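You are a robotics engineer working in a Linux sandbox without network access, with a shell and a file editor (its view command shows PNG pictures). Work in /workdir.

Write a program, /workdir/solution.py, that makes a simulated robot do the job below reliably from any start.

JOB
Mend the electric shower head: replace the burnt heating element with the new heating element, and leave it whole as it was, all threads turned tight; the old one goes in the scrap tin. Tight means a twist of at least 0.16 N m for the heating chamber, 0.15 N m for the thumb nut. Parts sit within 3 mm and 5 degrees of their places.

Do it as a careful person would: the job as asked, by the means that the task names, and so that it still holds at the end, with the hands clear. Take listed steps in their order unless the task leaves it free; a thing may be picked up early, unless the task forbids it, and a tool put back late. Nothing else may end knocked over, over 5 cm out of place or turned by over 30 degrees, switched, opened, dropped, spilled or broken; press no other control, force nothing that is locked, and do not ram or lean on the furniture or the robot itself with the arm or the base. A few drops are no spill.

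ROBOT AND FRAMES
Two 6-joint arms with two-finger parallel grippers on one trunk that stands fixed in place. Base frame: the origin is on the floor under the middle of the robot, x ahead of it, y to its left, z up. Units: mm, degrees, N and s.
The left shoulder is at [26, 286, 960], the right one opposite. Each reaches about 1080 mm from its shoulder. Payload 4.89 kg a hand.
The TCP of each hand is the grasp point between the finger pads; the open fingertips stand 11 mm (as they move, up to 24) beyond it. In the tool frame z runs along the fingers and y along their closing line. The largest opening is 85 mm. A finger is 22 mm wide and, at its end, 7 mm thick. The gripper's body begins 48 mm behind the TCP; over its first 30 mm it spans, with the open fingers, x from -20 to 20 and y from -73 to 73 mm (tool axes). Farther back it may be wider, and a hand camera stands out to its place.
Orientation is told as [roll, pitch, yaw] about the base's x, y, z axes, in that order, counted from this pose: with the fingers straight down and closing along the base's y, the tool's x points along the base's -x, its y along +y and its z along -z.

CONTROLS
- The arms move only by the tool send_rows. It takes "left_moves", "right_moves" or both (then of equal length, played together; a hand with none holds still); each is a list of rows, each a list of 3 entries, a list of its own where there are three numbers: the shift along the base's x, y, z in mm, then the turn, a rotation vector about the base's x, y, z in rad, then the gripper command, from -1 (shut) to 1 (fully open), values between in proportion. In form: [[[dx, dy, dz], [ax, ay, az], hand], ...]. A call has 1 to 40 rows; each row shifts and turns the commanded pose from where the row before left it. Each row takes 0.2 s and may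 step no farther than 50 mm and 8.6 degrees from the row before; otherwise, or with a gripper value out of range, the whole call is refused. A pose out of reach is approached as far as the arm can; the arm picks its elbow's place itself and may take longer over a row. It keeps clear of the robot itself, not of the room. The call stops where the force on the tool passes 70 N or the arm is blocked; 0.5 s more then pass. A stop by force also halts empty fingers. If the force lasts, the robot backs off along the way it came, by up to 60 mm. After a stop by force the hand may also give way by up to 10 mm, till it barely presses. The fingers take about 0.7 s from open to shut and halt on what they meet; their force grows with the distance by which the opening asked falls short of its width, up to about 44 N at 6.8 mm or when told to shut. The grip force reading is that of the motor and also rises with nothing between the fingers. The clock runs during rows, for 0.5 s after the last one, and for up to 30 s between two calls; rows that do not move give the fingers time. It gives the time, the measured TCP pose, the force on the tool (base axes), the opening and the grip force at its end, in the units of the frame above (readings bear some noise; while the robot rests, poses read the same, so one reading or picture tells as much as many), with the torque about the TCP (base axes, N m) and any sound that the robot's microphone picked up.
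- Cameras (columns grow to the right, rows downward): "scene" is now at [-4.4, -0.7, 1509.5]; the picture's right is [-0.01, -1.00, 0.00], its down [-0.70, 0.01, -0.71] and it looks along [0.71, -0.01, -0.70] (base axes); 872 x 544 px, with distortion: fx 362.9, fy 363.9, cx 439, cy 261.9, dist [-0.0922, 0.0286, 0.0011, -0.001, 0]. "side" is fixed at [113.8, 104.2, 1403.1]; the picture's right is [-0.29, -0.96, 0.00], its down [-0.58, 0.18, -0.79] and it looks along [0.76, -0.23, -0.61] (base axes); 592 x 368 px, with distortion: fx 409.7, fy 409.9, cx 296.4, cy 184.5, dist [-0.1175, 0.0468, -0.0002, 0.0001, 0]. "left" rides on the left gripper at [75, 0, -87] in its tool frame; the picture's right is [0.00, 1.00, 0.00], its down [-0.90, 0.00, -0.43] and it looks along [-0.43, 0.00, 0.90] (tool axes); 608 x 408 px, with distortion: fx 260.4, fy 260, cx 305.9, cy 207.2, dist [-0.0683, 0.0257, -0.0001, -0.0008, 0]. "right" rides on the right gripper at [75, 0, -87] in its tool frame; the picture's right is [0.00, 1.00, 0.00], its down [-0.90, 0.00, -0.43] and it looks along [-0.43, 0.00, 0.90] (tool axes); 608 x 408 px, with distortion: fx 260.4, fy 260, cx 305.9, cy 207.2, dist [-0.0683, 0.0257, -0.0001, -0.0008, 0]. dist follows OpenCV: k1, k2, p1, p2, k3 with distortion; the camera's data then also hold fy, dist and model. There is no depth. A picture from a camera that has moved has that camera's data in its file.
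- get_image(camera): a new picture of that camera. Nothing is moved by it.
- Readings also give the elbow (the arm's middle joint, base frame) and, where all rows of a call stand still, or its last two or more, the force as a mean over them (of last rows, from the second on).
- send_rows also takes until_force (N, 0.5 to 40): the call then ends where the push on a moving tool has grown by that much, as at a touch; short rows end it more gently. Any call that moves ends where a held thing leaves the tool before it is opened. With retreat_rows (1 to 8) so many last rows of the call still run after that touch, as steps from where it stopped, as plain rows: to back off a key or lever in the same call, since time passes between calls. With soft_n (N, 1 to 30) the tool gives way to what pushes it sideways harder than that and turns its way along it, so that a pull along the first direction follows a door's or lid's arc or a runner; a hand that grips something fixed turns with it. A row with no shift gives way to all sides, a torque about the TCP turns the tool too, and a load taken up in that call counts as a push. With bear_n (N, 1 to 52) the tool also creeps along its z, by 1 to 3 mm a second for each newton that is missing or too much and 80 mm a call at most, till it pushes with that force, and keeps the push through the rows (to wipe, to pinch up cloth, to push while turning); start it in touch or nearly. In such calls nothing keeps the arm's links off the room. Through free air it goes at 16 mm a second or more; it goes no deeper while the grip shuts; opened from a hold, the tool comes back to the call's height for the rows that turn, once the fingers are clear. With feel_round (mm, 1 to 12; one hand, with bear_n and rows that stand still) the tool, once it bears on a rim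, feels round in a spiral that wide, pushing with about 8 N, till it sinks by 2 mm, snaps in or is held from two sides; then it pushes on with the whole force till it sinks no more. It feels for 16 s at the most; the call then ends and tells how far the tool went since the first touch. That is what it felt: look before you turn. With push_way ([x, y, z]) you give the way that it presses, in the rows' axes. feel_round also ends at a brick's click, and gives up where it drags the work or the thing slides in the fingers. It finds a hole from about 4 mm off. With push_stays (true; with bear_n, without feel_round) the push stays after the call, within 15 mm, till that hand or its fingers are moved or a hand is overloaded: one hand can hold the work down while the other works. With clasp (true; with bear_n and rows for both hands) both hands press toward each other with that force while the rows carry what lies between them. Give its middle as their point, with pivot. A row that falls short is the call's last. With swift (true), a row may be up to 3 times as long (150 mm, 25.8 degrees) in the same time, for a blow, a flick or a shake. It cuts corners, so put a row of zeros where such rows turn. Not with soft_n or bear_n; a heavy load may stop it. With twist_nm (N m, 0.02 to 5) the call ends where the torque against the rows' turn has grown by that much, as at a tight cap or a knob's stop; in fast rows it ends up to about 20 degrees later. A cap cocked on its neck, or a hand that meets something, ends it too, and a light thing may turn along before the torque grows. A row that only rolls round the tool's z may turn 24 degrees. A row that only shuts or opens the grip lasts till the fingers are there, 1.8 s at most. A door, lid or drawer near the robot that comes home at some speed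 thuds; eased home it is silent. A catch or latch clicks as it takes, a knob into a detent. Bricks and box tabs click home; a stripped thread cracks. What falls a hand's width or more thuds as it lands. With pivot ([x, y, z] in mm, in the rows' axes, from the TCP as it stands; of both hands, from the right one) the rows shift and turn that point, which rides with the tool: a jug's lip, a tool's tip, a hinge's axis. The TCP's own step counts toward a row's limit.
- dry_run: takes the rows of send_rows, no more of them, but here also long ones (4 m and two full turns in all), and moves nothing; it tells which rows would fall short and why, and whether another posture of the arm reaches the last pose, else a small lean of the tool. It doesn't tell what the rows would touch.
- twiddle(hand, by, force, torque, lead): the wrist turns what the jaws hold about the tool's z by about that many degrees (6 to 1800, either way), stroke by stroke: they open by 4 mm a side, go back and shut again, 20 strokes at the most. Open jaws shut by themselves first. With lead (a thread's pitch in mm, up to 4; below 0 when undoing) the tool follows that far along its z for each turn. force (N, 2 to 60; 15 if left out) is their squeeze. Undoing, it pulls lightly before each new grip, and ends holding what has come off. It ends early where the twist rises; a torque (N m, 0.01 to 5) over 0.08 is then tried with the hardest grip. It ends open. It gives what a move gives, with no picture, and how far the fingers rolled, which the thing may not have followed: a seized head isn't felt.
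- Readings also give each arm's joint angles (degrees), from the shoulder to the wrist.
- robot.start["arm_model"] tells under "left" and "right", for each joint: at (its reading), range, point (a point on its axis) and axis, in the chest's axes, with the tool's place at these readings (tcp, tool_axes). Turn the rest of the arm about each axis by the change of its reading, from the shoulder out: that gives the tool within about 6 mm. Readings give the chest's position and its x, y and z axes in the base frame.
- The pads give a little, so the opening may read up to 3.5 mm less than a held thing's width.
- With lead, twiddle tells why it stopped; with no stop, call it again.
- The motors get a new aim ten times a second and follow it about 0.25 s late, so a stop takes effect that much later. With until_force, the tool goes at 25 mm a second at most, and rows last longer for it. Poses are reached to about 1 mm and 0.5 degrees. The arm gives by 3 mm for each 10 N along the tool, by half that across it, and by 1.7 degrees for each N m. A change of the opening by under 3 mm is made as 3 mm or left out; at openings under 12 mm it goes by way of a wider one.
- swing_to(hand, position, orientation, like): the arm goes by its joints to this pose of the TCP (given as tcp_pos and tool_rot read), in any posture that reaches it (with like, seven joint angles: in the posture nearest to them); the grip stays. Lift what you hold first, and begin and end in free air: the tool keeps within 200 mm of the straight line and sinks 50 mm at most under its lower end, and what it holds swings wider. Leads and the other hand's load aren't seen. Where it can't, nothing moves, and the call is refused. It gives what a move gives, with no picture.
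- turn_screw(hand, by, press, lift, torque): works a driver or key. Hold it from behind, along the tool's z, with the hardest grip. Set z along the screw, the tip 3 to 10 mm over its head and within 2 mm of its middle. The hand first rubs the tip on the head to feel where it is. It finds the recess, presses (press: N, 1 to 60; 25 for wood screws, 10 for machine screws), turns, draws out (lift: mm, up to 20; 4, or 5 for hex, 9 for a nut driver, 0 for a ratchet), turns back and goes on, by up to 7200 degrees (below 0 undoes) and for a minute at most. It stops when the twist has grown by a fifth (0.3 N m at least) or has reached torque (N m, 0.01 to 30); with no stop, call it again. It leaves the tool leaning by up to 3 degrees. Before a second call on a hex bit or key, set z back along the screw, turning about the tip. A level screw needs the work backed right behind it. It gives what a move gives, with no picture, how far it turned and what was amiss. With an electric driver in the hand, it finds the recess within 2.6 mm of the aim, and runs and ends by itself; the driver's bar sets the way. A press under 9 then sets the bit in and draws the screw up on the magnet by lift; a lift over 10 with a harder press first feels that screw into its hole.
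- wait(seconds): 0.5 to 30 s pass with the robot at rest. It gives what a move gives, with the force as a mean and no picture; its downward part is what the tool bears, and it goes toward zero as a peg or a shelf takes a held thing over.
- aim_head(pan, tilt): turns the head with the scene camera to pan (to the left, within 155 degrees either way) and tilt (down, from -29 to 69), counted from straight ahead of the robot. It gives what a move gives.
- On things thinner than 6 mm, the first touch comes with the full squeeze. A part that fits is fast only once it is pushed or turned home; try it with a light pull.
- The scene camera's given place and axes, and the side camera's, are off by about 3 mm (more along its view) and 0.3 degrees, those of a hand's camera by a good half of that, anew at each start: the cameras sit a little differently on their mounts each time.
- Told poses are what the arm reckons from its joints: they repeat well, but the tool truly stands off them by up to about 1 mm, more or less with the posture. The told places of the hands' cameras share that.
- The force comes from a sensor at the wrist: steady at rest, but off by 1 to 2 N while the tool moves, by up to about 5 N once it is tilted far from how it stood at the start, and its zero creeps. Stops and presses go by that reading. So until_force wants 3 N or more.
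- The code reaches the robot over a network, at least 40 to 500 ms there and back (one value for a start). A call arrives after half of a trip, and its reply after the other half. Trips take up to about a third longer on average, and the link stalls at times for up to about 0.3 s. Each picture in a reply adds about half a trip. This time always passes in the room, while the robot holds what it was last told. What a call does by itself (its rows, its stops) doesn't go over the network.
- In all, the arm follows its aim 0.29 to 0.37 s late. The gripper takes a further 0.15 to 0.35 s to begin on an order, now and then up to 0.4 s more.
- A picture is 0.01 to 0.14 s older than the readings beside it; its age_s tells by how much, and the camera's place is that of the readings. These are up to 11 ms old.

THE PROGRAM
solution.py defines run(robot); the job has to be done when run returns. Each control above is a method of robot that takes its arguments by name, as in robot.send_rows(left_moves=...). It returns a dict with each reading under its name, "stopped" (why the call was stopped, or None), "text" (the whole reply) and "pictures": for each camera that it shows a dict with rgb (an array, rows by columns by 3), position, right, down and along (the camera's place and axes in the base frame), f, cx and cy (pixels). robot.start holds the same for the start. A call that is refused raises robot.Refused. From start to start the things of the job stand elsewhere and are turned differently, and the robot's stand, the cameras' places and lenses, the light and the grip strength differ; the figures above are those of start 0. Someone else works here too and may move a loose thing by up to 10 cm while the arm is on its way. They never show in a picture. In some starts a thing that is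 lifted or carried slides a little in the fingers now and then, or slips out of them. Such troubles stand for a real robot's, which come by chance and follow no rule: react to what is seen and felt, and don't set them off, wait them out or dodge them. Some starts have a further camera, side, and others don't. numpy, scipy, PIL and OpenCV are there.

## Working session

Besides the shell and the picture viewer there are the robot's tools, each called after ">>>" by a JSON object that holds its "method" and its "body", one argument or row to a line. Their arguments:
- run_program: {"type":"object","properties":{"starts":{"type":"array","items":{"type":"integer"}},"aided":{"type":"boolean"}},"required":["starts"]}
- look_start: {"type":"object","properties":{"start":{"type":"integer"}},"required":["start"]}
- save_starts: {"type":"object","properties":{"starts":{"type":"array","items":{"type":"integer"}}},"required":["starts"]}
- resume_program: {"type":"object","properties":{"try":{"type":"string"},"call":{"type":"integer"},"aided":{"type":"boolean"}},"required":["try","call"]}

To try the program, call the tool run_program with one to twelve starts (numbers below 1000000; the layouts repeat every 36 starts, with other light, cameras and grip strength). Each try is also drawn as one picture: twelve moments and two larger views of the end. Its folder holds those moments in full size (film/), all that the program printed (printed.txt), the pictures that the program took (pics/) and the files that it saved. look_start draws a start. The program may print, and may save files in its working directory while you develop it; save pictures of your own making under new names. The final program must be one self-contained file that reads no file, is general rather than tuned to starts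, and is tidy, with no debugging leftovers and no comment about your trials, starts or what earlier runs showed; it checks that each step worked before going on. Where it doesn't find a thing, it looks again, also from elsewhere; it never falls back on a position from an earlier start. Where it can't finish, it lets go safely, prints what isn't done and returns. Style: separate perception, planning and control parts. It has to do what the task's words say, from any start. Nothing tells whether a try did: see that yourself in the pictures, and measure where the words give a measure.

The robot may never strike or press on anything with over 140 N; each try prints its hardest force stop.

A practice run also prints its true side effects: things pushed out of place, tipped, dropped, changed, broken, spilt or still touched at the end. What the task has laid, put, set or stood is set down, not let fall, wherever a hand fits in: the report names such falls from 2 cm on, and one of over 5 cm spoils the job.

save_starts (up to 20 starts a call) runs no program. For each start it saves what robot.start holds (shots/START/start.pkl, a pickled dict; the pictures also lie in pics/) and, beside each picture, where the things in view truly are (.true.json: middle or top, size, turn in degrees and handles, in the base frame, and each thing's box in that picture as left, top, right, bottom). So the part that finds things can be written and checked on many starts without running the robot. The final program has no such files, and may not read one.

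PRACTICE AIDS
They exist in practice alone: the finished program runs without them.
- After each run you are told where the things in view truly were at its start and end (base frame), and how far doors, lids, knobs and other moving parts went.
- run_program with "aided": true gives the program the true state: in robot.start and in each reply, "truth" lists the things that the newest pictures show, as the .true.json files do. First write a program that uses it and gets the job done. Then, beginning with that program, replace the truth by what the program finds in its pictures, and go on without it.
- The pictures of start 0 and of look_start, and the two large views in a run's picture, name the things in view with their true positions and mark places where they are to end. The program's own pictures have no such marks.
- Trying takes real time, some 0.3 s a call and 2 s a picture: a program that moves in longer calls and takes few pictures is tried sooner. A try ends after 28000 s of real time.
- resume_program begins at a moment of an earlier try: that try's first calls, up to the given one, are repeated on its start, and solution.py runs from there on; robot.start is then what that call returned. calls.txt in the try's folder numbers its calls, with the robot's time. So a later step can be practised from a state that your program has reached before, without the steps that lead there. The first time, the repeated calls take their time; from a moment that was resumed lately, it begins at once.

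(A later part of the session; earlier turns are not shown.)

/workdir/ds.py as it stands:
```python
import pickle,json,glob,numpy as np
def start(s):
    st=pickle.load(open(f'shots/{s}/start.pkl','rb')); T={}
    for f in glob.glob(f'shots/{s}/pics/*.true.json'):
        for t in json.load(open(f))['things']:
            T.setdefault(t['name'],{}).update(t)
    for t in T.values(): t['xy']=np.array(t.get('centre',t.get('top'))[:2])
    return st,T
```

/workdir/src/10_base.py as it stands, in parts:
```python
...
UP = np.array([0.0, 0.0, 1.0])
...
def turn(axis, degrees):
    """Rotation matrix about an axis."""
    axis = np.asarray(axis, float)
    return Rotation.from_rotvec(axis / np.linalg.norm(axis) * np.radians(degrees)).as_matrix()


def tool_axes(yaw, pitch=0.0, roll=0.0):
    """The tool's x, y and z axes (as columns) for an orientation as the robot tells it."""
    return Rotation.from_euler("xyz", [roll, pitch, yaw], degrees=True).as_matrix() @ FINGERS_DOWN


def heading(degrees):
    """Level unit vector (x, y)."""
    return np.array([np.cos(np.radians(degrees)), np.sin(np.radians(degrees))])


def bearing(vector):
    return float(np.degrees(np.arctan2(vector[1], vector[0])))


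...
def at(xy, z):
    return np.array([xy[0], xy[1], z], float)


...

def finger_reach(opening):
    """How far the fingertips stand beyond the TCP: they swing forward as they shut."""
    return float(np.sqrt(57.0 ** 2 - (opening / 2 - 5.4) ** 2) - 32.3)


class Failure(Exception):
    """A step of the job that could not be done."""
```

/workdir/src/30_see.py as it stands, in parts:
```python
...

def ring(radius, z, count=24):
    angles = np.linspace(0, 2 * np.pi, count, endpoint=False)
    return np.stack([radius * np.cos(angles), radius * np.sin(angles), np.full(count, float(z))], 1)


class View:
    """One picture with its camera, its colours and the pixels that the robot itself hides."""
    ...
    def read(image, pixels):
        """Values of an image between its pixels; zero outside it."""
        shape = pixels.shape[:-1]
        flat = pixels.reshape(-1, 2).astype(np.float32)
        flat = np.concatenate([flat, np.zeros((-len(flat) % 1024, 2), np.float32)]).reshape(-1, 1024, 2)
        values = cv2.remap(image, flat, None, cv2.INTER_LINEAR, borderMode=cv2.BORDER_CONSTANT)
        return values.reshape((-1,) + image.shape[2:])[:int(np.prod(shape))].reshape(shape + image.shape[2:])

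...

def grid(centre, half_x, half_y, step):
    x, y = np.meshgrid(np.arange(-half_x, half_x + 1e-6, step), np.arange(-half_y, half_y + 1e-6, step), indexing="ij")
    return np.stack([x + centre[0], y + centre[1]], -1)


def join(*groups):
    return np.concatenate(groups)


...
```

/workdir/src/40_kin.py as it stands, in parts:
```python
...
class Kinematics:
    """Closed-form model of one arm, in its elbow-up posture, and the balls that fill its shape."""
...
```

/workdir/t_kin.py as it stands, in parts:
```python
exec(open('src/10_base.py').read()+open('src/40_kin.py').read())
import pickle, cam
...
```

View /workdir/v/a.png

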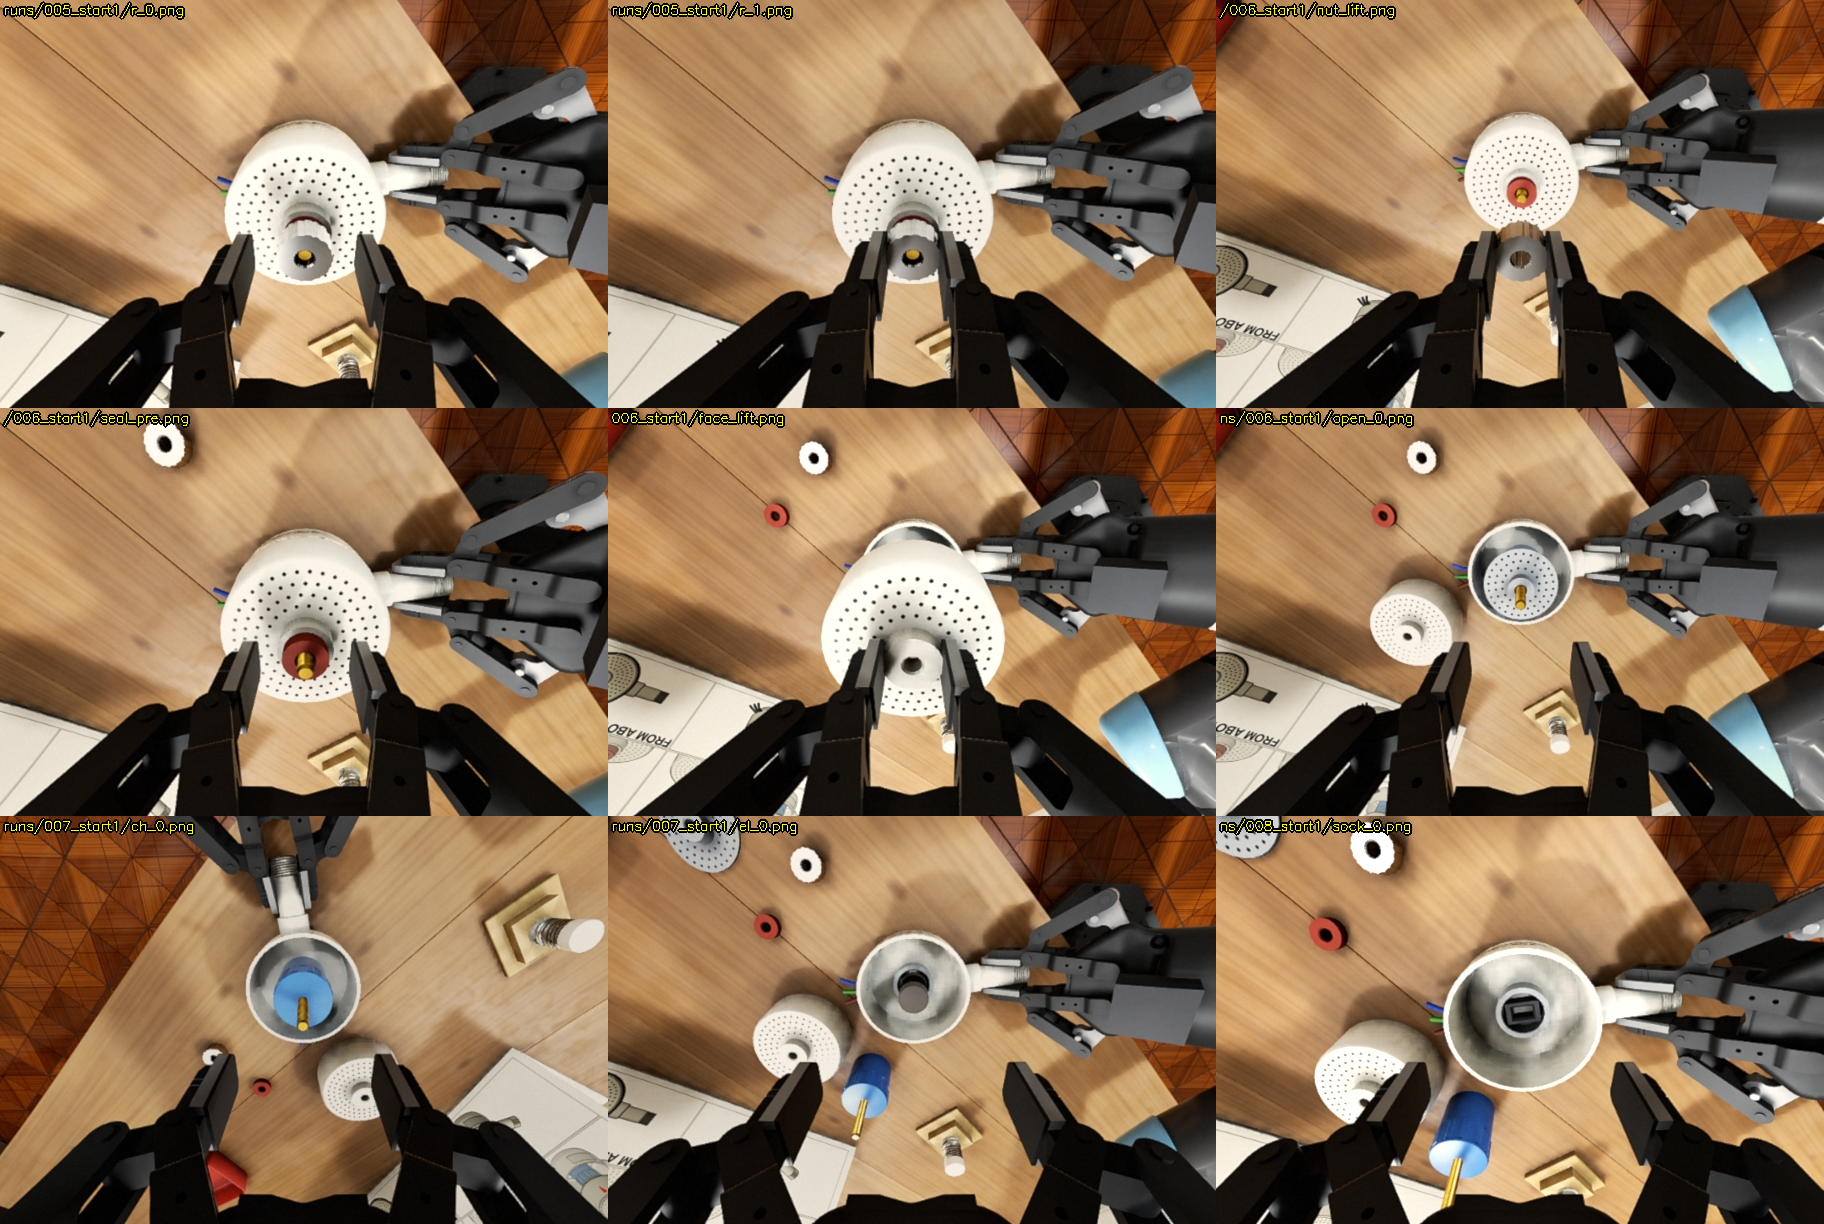

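```bash
cd /workdir; for r in 005 007 008 009 010; do echo "== $r"; sed -n '/^def run/,$p' runs/${r}_start1/solution.py; done
```

```text
== 005
def run(robot):
    b=B(robot)
    s=np.array([668,-86,0.]); yaw=8
    u=Rz(yaw)@[1,0,0]
    R=rpy2R([0,-50,yaw]); 
    tip=s-u*84+[0,0,768]
    p=tip-R[:,2]*8
    b.move('left',p-R[:,2]*100+[0,0,50],R,G(60))
    b.move('left',p-R[:,2]*50)
    b.move('left',p,step=15)
    b.pic('left','l_0')
    b.move('left',g=-1,hold=4)
    b.pic('left','l_1')
    Rr=rpy2R([0,0,90])
    b.move('right',s+[0,0,950],Rr,G(50))
    b.move('right',s+[0,0,872],Rr,step=15)
    b.pic('right','r_0'); b.pic('scene','sc_0')
    b.move('right',g=-1,hold=3)
    b.pic('right','r_1')
    for i in range(3):
        l=b.call('twiddle','right',by=-720,force=30,torque=0.6,lead=-1.5); extra(l)
        b.show('','left')
        b.pic('right','r_2%d'%i); truth(robot.get_image(camera='side'))
        if l['right_finger_force']>5 or l['stopped']: break
== 007
def run(robot):
    b=B(robot); b.grip={'left':-1,'right':1}
    s=np.array([668.5,-85.7,0.]); Rr=rpy2R([0,0,90]); h='right'
    def park(xy,ztcp,name,w):
        p,_=b.pose(h); b.move(h,[p[0],p[1],940],step=10); b.move(h,R=Rr); b.pic(h,name+'_lift')
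        b.move(h,[xy[0],xy[1],940]); b.move(h,[xy[0],xy[1],ztcp+8])
        l=b.move(h,[xy[0],xy[1],ztcp-5],step=2,until_force=4); extra(l)
        b.move(h,g=G(w),hold=2)
        b.move(h,[xy[0],xy[1],ztcp+70]); b.pic(h,name+'_over'); b.move(h,[xy[0],xy[1],940])
    def roll(a,dz,n,**kw):
        b.last=robot.send_rows(right_moves=[[[0,0,dz/n],[0,0,np.radians(a/n)],b.grip[h]]]*n+[[[0,0,0],[0,0,0],b.grip[h]]]*kw.pop('hold',0),**kw); b.show('roll',h)
    b.move(h,s+[0,0,940],g=G(45)); b.move(h,s+[0,0,839]); b.pic(h,'sieve_pre')
    b.move(h,g=-1,hold=3)
    park((850,-220),740+29,'sieve',45)
    b.move(h,s+[0,0,920],rpy2R([0,0,0]),g=G(65)); b.pic(h,'ch_0')
    b.move(h,s+[0,0,816]); b.pic(h,'ch_1')
    b.move(h,g=-1,hold=3)
    for i in range(6): roll(3,0,1,hold=2)
    roll(162,0,9); truth(robot.get_image(camera='right'))
    for k in range(8):
        b.move(h,g=G(58),hold=2); roll(-180,0,8); b.move(h,g=-1,hold=2); roll(180,1,9,hold=2); truth(robot.get_image(camera='right'))
        p,_=b.pose(h)
        b.move(h,p+[0,0,3],step=1,hold=2)
        if b.last['right_wrist_force'][2]>-3: break
        b.move(h,p,hold=2)
    park((720,30),740+64,'ch',65)
    b.move(h,s+[0,0,920],g=1);b.pic(h,'el_0'); b.move(h,s+[0,0,850]); b.pic(h,'el_1')
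    truth(robot.get_image(camera='right'))
== 008
def run(robot):
    b=B(robot); b.grip={'left':-1,'right':1}
    s=np.array([668.5,-85.7,0.]); Rr=rpy2R([0,0,90]); h='right'
    b.move(h,s+[0,0,817],g=G(45)); b.move(h,g=-1,hold=3); b.pic(h,'old_in')
    for i in range(10):
        b.last=robot.send_rows(right_moves=[[[0,0,1.2],[0,0,0],-1]]+[[[0,0,0],[0,0,0],-1]]*2); b.show('pull',h); extra(b.last)
    b.move(h,s+[0,0,920],step=10); b.pic(h,'old_lift')
    # show it to the left camera
    b.move(h,s+[-30,60,900]); b.pic('left','old_left')
    t=np.array([990,-245,744.]); R=rpy2R([0,-30,10])
    b.move(h,s+[0,0,950]); 
    b.move(h,t-R[:,2]*64+[0,0,110],R); b.pic(h,'tin_0')
    b.move(h,t-R[:,2]*64+[0,0,20]); extra(b.move(h,t-R[:,2]*64+[0,0,-5],step=2,until_force=4)); b.pic(h,'tin_1')
    b.move(h,g=G(45),hold=3); extra(b.last)
    b.move(h,t-R[:,2]*64+[0,0,90]); b.pic(h,'tin_2'); truth(robot.get_image(camera='right'))
    b.move(h,s+[0,0,950],Rr); b.move(h,s+[0,0,850],g=1); b.pic(h,'sock_0'); b.move(h,s+[0,50,830]); b.pic(h,'sock_1')
    b.move(h,s+[0,0,950],g=G(45))
    e=np.array([618,138,0.]); Re=rpy2R([0,0,30])
    b.move(h,e+[0,0,950],Re); b.move(h,e+[0,0,813]); b.move(h,g=-1,hold=3)
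    for i in range(4):
        b.last=robot.send_rows(right_moves=[[[0,0,1.5],[0,0,0],-1]]+[[[0,0,0],[0,0,0],-1]]*2); b.show('pull',h); extra(b.last)
    b.move(h,e+[0,0,900],step=10); b.pic(h,'new_lift'); b.pic('side','new_side')
    b.move(h,s+[0,0,900],Rr); b.move(h,s+[0,0,835]); b.pic(h,'new_pre')
    for i in range(18):
        b.last=robot.send_rows(right_moves=[[[0,0,-1.5],[0,0,0],-1]]+[[[0,0,0],[0,0,0],-1]]*2); b.show('push',h); extra(b.last)
        if b.last['right_wrist_force'][2]>25: break
    truth(robot.get_image(camera='right'))
    b.move(h,g=G(45),hold=3);b.move(h,s+[0,0,870]); b.pic(h,'new_in');truth(robot.get_image(camera='right'))
== 009
def run(robot):
    b=B(robot); b.grip={'left':-1,'right':G(45)}
    s=np.array([668.5,-85.7,0.]); Rr=rpy2R([0,0,90]); h='right'
    def roll(a,dz,n,**kw):
        b.last=robot.send_rows(right_moves=[[[0,0,dz/n],[0,0,np.radians(a/n)],b.grip[h]]]*n+[[[0,0,0],[0,0,0],b.grip[h]]]*kw.pop('hold',0),**kw); b.show('roll',h)
    def fetch(xy,z,w,g=-1):
        p,_=b.pose(h); b.move(h,[p[0],p[1],930],g=G(w)); b.move(h,[xy[0],xy[1],930],Rr); b.move(h,[xy[0],xy[1],z+20]);b.move(h,[xy[0],xy[1],z],step=10); b.move(h,g=g,hold=1); b.move(h,[xy[0],xy[1],935],step=20); b.move(h,s+[0,0,935])
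    fetch((720.5,30.2),805,65)
    roll(120,0,6)
    b.move(h,s+[0,0,835],step=20); b.move(h,s+[0,0,810],step=2,until_force=5); tr(robot,'chamber')
    for k in range(5):
        roll(-240,0,16,bear_n=5,twist_nm=0.12); tr(robot,'chamber')
        if b.last['stopped']: break
        b.move(h,g=G(58),hold=1); roll(240,0,10); b.move(h,g=-1,hold=1)
    roll(0,0,3)
    for i in range(10):
        roll(-3,0,1,hold=2)
        if b.last['right_ft_torque'][2]>0.3: break
    tr(robot,'chamber')
    b.move(h,g=G(58),hold=1); b.show('left','left'); tr(robot,'chamber')
    p,_=b.pose(h); b.move(h,[p[0],p[1],930]); 
    y=b.last['right_joint angles'][6]; print('j7',y); roll(y+72,0,10)
    for name,xy,z,zt,g in(('sieve',(850.4,-219.4),769,839,-1),('face',(790.3,-19.5),802,852,-1),('seal',(809.7,-139.8),765.5,863.5,G(19))):
        fetch(xy,z,48,g)
        b.move(h,s+[0,0,zt+(856-zt+35) if name!='x' else 0],step=10); b.pic(h,name+'_above')
        b.move(h,s+[0,0,zt-6],step=3,until_force=5); b.move(h,g=G(48),hold=1); tr(robot,name)
    fetch((760,-190),766,48)
    roll(120,0,6)
    b.move(h,s+[0,0,890],step=20); b.move(h,s+[0,0,865],step=2,until_force=5); tr(robot,'nut')
    for k in range(12):
        roll(-240,0,16,bear_n=4,twist_nm=0.1); tr(robot,'nut')
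        if b.last['stopped']: break
        b.move(h,g=G(36),hold=1); roll(240,0,10); b.move(h,g=-1,hold=1)
    roll(0,0,3)
    for i in range(14):
        roll(-3,0,1,hold=2)
        if b.last['right_ft_torque'][2]>0.28: break
    tr(robot,'nut')
== 010
def run(robot):
    b=B(robot); b.grip={'left':-1,'right':-1}
    s=np.array([668.8,-85.0,0.]); Rr=rpy2R([0,0,90]); h='right'
    def roll(a,dz,n,**kw):
        b.last=robot.send_rows(right_moves=[[[0,0,dz/n],[0,0,np.radians(a/n)],b.grip[h]]]*n+[[[0,0,0],[0,0,0],b.grip[h]]]*kw.pop('hold',0),**kw); b.show('roll',h)
    b.move(h,g=G(40),hold=1); b.move(h,s+[0,0,871]); roll(170,0,8); b.move(h,g=-1,hold=1)
    roll(-240,-0.8,20,twist_nm=0.12); tr(robot,'nut')
    roll(0,0,3)
    for i in range(30):
        roll(-5,0,1,hold=3)
        if i%6==5: tr(robot,'nut'); b.show('   left','left')
    tr(robot,'')
```

```bash
cd /workdir; python3 -c "
import ds,numpy as np
for s in range(36):
    st,T=ds.start(s); h=T['shower body']; b=T['spares block']; t=T['scrap tin']
    d=b['xy']-h['xy']; e=t['xy']-h['xy']
    print(s,h['xy'].round(),'pipe',round((h['yaw']+360)%360-180),'| block',round(np.hypot(*d)),round(np.degrees(np.arctan2(d[1],d[0]))),'yaw',b['yaw'],'| tin',round(np.hypot(*e)),round(np.degrees(np.arctan2(e[1],e[0]))),t['yaw'])
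print(h);print(T['leaflet'] if 'leaflet' in T else T.keys())
"
```

```text
0 [801. -66.] pipe 160 | block 278 140 yaw -54.0 | tin 255 -43 -42.0
1 [652. -88.] pipe -172 | block 229 99 yaw -52.0 | tin 373 -25 -53.0
2 [ 835. -119.] pipe 67 | block 276 131 yaw -64.0 | tin 228 -37 -67.0
3 [ 524. -545.] pipe 147 | block 310 84 yaw -107.0 | tin 225 -73 -94.0
4 [ 799. -221.] pipe 172 | block 279 126 yaw -59.0 | tin 267 -22 -44.0
5 [767. -66.] pipe 97 | block 234 121 yaw -56.0 | tin 283 -28 -20.0
6 [757. -24.] pipe -156 | block 197 133 yaw -63.0 | tin 311 -42 -66.0
7 [841. -91.] pipe 143 | block 296 135 yaw -43.0 | tin 230 -39 -61.0
8 [ 682. -105.] pipe 76 | block 222 105 yaw -51.0 | tin 352 -21 -29.0
9 [746. -14.] pipe 130 | block 244 120 yaw -27.0 | tin 295 -26 -78.0
10 [744. -82.] pipe 179 | block 182 119 yaw -29.0 | tin 326 -31 -31.0
11 [ 785. -100.] pipe 157 | block 260 130 yaw -56.0 | tin 258 -33 -52.0
12 [ 832. -116.] pipe 98 | block 307 132 yaw -50.0 | tin 203 -35 -67.0
13 [ 755. -125.] pipe 151 | block 271 117 yaw -72.0 | tin 284 -20 -55.0
14 [ 837. -203.] pipe 169 | block 353 118 yaw -54.0 | tin 236 -9 -25.0
15 [706. -31.] pipe 168 | block 186 129 yaw -36.0 | tin 372 -37 -39.0
16 [ 605. -501.] pipe 94 | block 256 103 yaw -85.0 | tin 260 -91 -83.0
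17 [801. -77.] pipe -158 | block 265 137 yaw -36.0 | tin 269 -36 -72.0
18 [ 786. -200.] pipe 59 | block 260 120 yaw -64.0 | tin 297 -33 -34.0
19 [827. -54.] pipe 174 | block 268 142 yaw -44.0 | tin 245 -42 -58.0
20 [809.  12.] pipe -176 | block 232 138 yaw -49.0 | tin 314 -44 -39.0
21 [ 810. -169.] pipe 144 | block 399 121 yaw -42.0 | tin 194 -1 -38.0
22 [ 770. -223.] pipe 126 | block 363 116 yaw -69.0 | tin 219 -5 -60.0
23 [ 833. -126.] pipe 166 | block 267 129 yaw -34.0 | tin 226 -38 -35.0
24 [ 799. -192.] pipe 67 | block 300 117 yaw -72.0 | tin 234 -18 -47.0
25 [831. -59.] pipe 156 | block 286 141 yaw -64.0 | tin 247 -43 -81.0
26 [802. -57.] pipe 148 | block 254 138 yaw -62.0 | tin 252 -39 -31.0
27 [ 466. -571.] pipe 72 | block 326 78 yaw -73.0 | tin 209 -73 -95.0
28 [ 809. -125.] pipe -167 | block 314 129 yaw -49.0 | tin 201 -29 -64.0
29 [755. -11.] pipe 157 | block 201 135 yaw -41.0 | tin 334 -45 -32.0
30 [808. -61.] pipe 107 | block 264 134 yaw -47.0 | tin 255 -43 -34.0
31 [ 852. -167.] pipe 151 | block 262 139 yaw -35.0 | tin 236 -39 -13.0
32 [702. -72.] pipe -159 | block 200 117 yaw -60.0 | tin 340 -26 -72.0
33 [782. -92.] pipe -172 | block 343 124 yaw -54.0 | tin 248 -15 -53.0
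34 [ 476. -541.] pipe 82 | block 313 70 yaw -75.0 | tin 259 -65 -123.0
35 [ 767. -216.] pipe 78 | block 273 116 yaw -19.0 | tin 287 -26 -48.0
{'name': 'shower body', 'centre': [767.0, -216.0, 765.0], 'size': [180.0, 98.0, 50.0], 'yaw': -102.0, 'tilt': 0, 'foot_top_z': [740.0, 790.0], 'box': [130, 222, 222, 264], 'xy': array([ 767., -216.])}
dict_keys(['shower body', 'spray face', 'seal ring', 'new heating element', 'thumb nut', 'scrap tin', 'spares block'])
```

```bash
mkdir -p /workdir/dev; cd /workdir; python3 - <<'EOF'
import re
s=open('src/10_base.py').read()
s=s.replace('''class Failure(Exception):
    """A step of the job that could not be done."""
''','''@dataclass(frozen=True, eq=False)
class Pose:
    """Where the TCP is, and the tool's axes (as columns)."""
    position: np.ndarray
    axes: np.ndarray

    @classmethod
    def upright(cls, xy, z, yaw):
        return cls(at(xy, z), tool_axes(yaw))

    @property
    def yaw(self):
        return bearing(self.axes[:, 1]) - 90.0

    def point(self, local):
        return self.position + np.asarray(local, float) @ self.axes.T

    def shifted(self, shift):
        return Pose(self.position + shift, self.axes)

    def raised(self, height):
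        return self.shifted(UP * height)

    def advanced(self, length):
        """Shifted along the fingers."""
        return self.shifted(self.axes[:, 2] * length)

    def turned(self, axis, degrees, pivot):
        rotation = turn(axis, degrees)
        return Pose(pivot + rotation @ (self.position - pivot), rotation @ self.axes)


class Failure(Exception):
    """The job cannot be finished."""


class Setback(Exception):
    """Something was not as expected, and the step has to be tried afresh."""
''')
open('src/10_base.py','w').write(s)
EOF
cat > src/20_things.py <<'EOF'

# ======================================================================================
# The things of the job
# ======================================================================================

TABLE_Z = 740.0
PIPE_HEIGHT, PIPE_RADIUS, PIPE_START, PIPE_END = 28.0, 10.5, 64.0, 106.0
BODY_RADIUS, BODY_HEIGHT = 50.0, 50.0
STUD_RADIUS, STUD_TOP = 4.0, 116.0
SOCKET_TOP = 22.0
BLOCK_SIDE, BLOCK_BASE, BLOCK_STEP, BLOCK_TOP, ELEMENT_IN_BLOCK = 70.0, 8.0, 42.0, 20.0, 9.0
TIN_LENGTH, TIN_WIDTH, TIN_RIM, TIN_FLOOR = 120.0, 90.0, 32.0, 3.5


@dataclass(frozen=True)
class Part:
    """A round part of the shower head. Heights are counted from its own foot."""
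    name: str
    steps: tuple            # its outline, as (radius, from height, to height) of stacked cylinders
    seat: float             # height of its foot over the table when it is fitted
    width: float            # diameter where the fingers take it
    tips: float             # height of the fingertips when they hold it
    squeeze: float = 0.0    # opening asked of the fingers while they hold it
    pitch: float = 0.0      # of its thread
    thread: float = 0.0     # how far it rises before it leaves its thread
    least_twist: float = 0.0
    twist: float = 0.0      # what it is tightened to

    @property
    def radius(self):
        return max(step[0] for step in self.steps)

    @property
    def height(self):
        return max(step[2] for step in self.steps)

    @property
    def hang(self):
        """How far its foot is beyond the TCP when it is held."""
        return self.tips + finger_reach(self.width)


NUT = Part("thumb nut", ((12.8, 0, 14),), seat=106, width=25.3, tips=2.0,
           pitch=1.25, thread=8.0, least_twist=0.15, twist=0.24)
SEAL = Part("seal ring", ((11.4, 0, 8),), seat=98, width=22.9, tips=2.0, squeeze=18.0)
FACE = Part("spray face", ((50, 0, 18), (47.5, 18, 36), (14.3, 36, 48)), seat=50, width=28.7, tips=38.5)
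SIEVE = Part("sieve disc", ((32, 0, 3), (10.8, 3, 14)), seat=70, width=21.5, tips=5.5)
CHAMBER = Part("heating chamber", ((24, 0, 58), (STUD_RADIUS, 58, 104)), seat=12, width=47.5, tips=44.0,
               pitch=3.0, thread=6.0, least_twist=0.16, twist=0.29)
OLD = Part("burnt heating element", ((7, 0, 9), (12.4, 9, 53)), seat=13, width=24.8, tips=38.0)
NEW = Part("new heating element", OLD.steps, seat=13, width=24.8, tips=38.0)


@dataclass(eq=False)
class Spot:
    """Where a thing stands on the table, and how it is turned."""
    xy: np.ndarray
    yaw: float = 0.0

    def point(self, along, across, height):
        return at(self.xy + along * heading(self.yaw) + across * heading(self.yaw + 90), TABLE_Z + height)


@dataclass(eq=False)
class Grasp:
    """How a part sits in the fingers: its foot in the tool's frame, and its tilt about the closing line."""
    part: Part
    foot: np.ndarray
    tilt: float = 0.0

    @classmethod
    def centred(cls, part):
        return cls(part, np.array([0.0, 0.0, part.hang]))

    @property
    def axis(self):
        """The way from its foot to its top, in the tool's frame."""
        return turn((0, 1, 0), self.tilt) @ (0, 0, -1)

    def pose_for(self, foot, axes):
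        """The tool's pose that puts the foot there, with the part as a centred grasp with these axes has it."""
        axes = axes @ turn((0, 1, 0), -self.tilt)
        return Pose(foot - axes @ self.foot, axes)

    def upright(self, xy, z, yaw):
        return self.pose_for(at(xy, z), tool_axes(yaw))

    def balls(self):
        """Balls (x, y, z, radius in the tool's frame) that cover the part."""
        across, balls = turn((0, 1, 0), self.tilt), []
        for radius, low, high in self.part.steps:
            size = min(radius, 8.0)
            for height in np.linspace(low + size, max(high - size, low + size), 1 + int((high - low) / 16)):
                centres = ring(radius - size, -height, 1 + int(radius / 3)) @ across.T + self.foot
                balls += [(*centre, size + 1.0) for centre in centres]
        return np.array(balls)


@dataclass(eq=False)
class Layout:
    """All that is known of the table and the things on it. The head's yaw is the way its pipe points."""
    table: object = None
    head: Spot = None
    block: Spot = None
    tin: Spot = None
    fitted: list = field(default_factory=lambda: [OLD, CHAMBER, SIEVE, FACE, SEAL, NUT])
    laid: dict = field(default_factory=dict)
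    spare_in_block: bool = True

    def obstacles(self, but=()):
        """Upright cylinders (x, y, radius, top) that cover all things, but for those named."""
        def stack(xy, foot, part):
            return [(*xy, radius, TABLE_Z + foot + high) for radius, _, high in part.steps if part not in but]

        def post(spot, along, across, radius, height):
            return (*spot.point(along, across, 0)[:2], radius, TABLE_Z + height)

        posts = [post(self.head, 0, 0, BODY_RADIUS, BODY_HEIGHT), post(self.head, -60, 0, 16, 36)]
        if "pipe" not in but:
            posts += [post(self.head, along, 0, 14, PIPE_HEIGHT + 13) for along in (56, 70, 84, 98)]
        for part in self.fitted:
            posts += stack(self.head.xy, part.seat, part)
        for part, spot in self.laid.items():
            posts += stack(spot.xy, 0, part)
        posts += [post(self.block, 0, 0, BLOCK_SIDE * 0.71, BLOCK_BASE), post(self.block, 0, 0, BLOCK_STEP * 0.71, BLOCK_TOP)]
        if self.spare_in_block:
            posts += stack(self.block.xy, ELEMENT_IN_BLOCK, NEW)
        for side in (-0.5, 0.5):
            for share in np.linspace(-0.5, 0.5, 15):
                posts += [post(self.tin, share * TIN_LENGTH, side * TIN_WIDTH, 3, TIN_RIM),
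                          post(self.tin, side * TIN_LENGTH, share * TIN_WIDTH, 3, TIN_RIM)]
        return np.concatenate([posts, self.table.clutter])
EOF
python3 - <<'EOF'
s=open('/workdir/src/30_see.py').read()
r='''def ring(radius, z, count=24):
    angles = np.linspace(0, 2 * np.pi, count, endpoint=False)
    return np.stack([radius * np.cos(angles), radius * np.sin(angles), np.full(count, float(z))], 1)


'''
g='''def grid(centre, half_x, half_y, step):
    x, y = np.meshgrid(np.arange(-half_x, half_x + 1e-6, step), np.arange(-half_y, half_y + 1e-6, step), indexing="ij")
    return np.stack([x + centre[0], y + centre[1]], -1)


'''
assert r in s and g in s
s=s.replace(r,'').replace(g,'')
open('/workdir/src/30_see.py','w').write(s)
b=open('/workdir/src/10_base.py').read()
b=b.replace('def finger_reach',r+g+'def finger_reach')
open('/workdir/src/10_base.py','w').write(b)
EOF
python3 -c "
import glob,ds
exec(''.join(open(f).read() for f in sorted(glob.glob('src/[1-4]*.py'))))
st,T=ds.start(0)
for h in('left','right'):
    k=Kinematics(st,h); print(k.shoulder,k.upper,k.fore,k.wrist,k.flange,k.offset,k.limits)
print([ (p.name,round(p.hang+p.seat+740,1)) for p in (NUT,SEAL,FACE,SIEVE,CHAMBER,OLD)])
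"
```

```text
[ 59.9 420.1 960. ] 424.9855216347494 391.9635807952553 99.98129999999993 242.02676 -134.03051 [[-170.  170.]
 [ -95.  112.]
 [   2.  164.]
 [ -66.  273.]
 [-170.  170.]
 [-175.  175.]]
[  59.9 -419.9  960. ] 424.98367792081285 392.0137009816131 99.99095999999996 241.98064 133.98215000000002 [[-170.  170.]
 [ -95.  112.]
 [   2.  164.]
 [ -66.  273.]
 [-170.  170.]
 [-175.  175.]]
[('thumb nut', 872.2), ('seal ring', 864.4), ('spray face', 852.5), ('sieve disc', 839.9), ('heating chamber', 817.7), ('burnt heating element', 815.3)]
```

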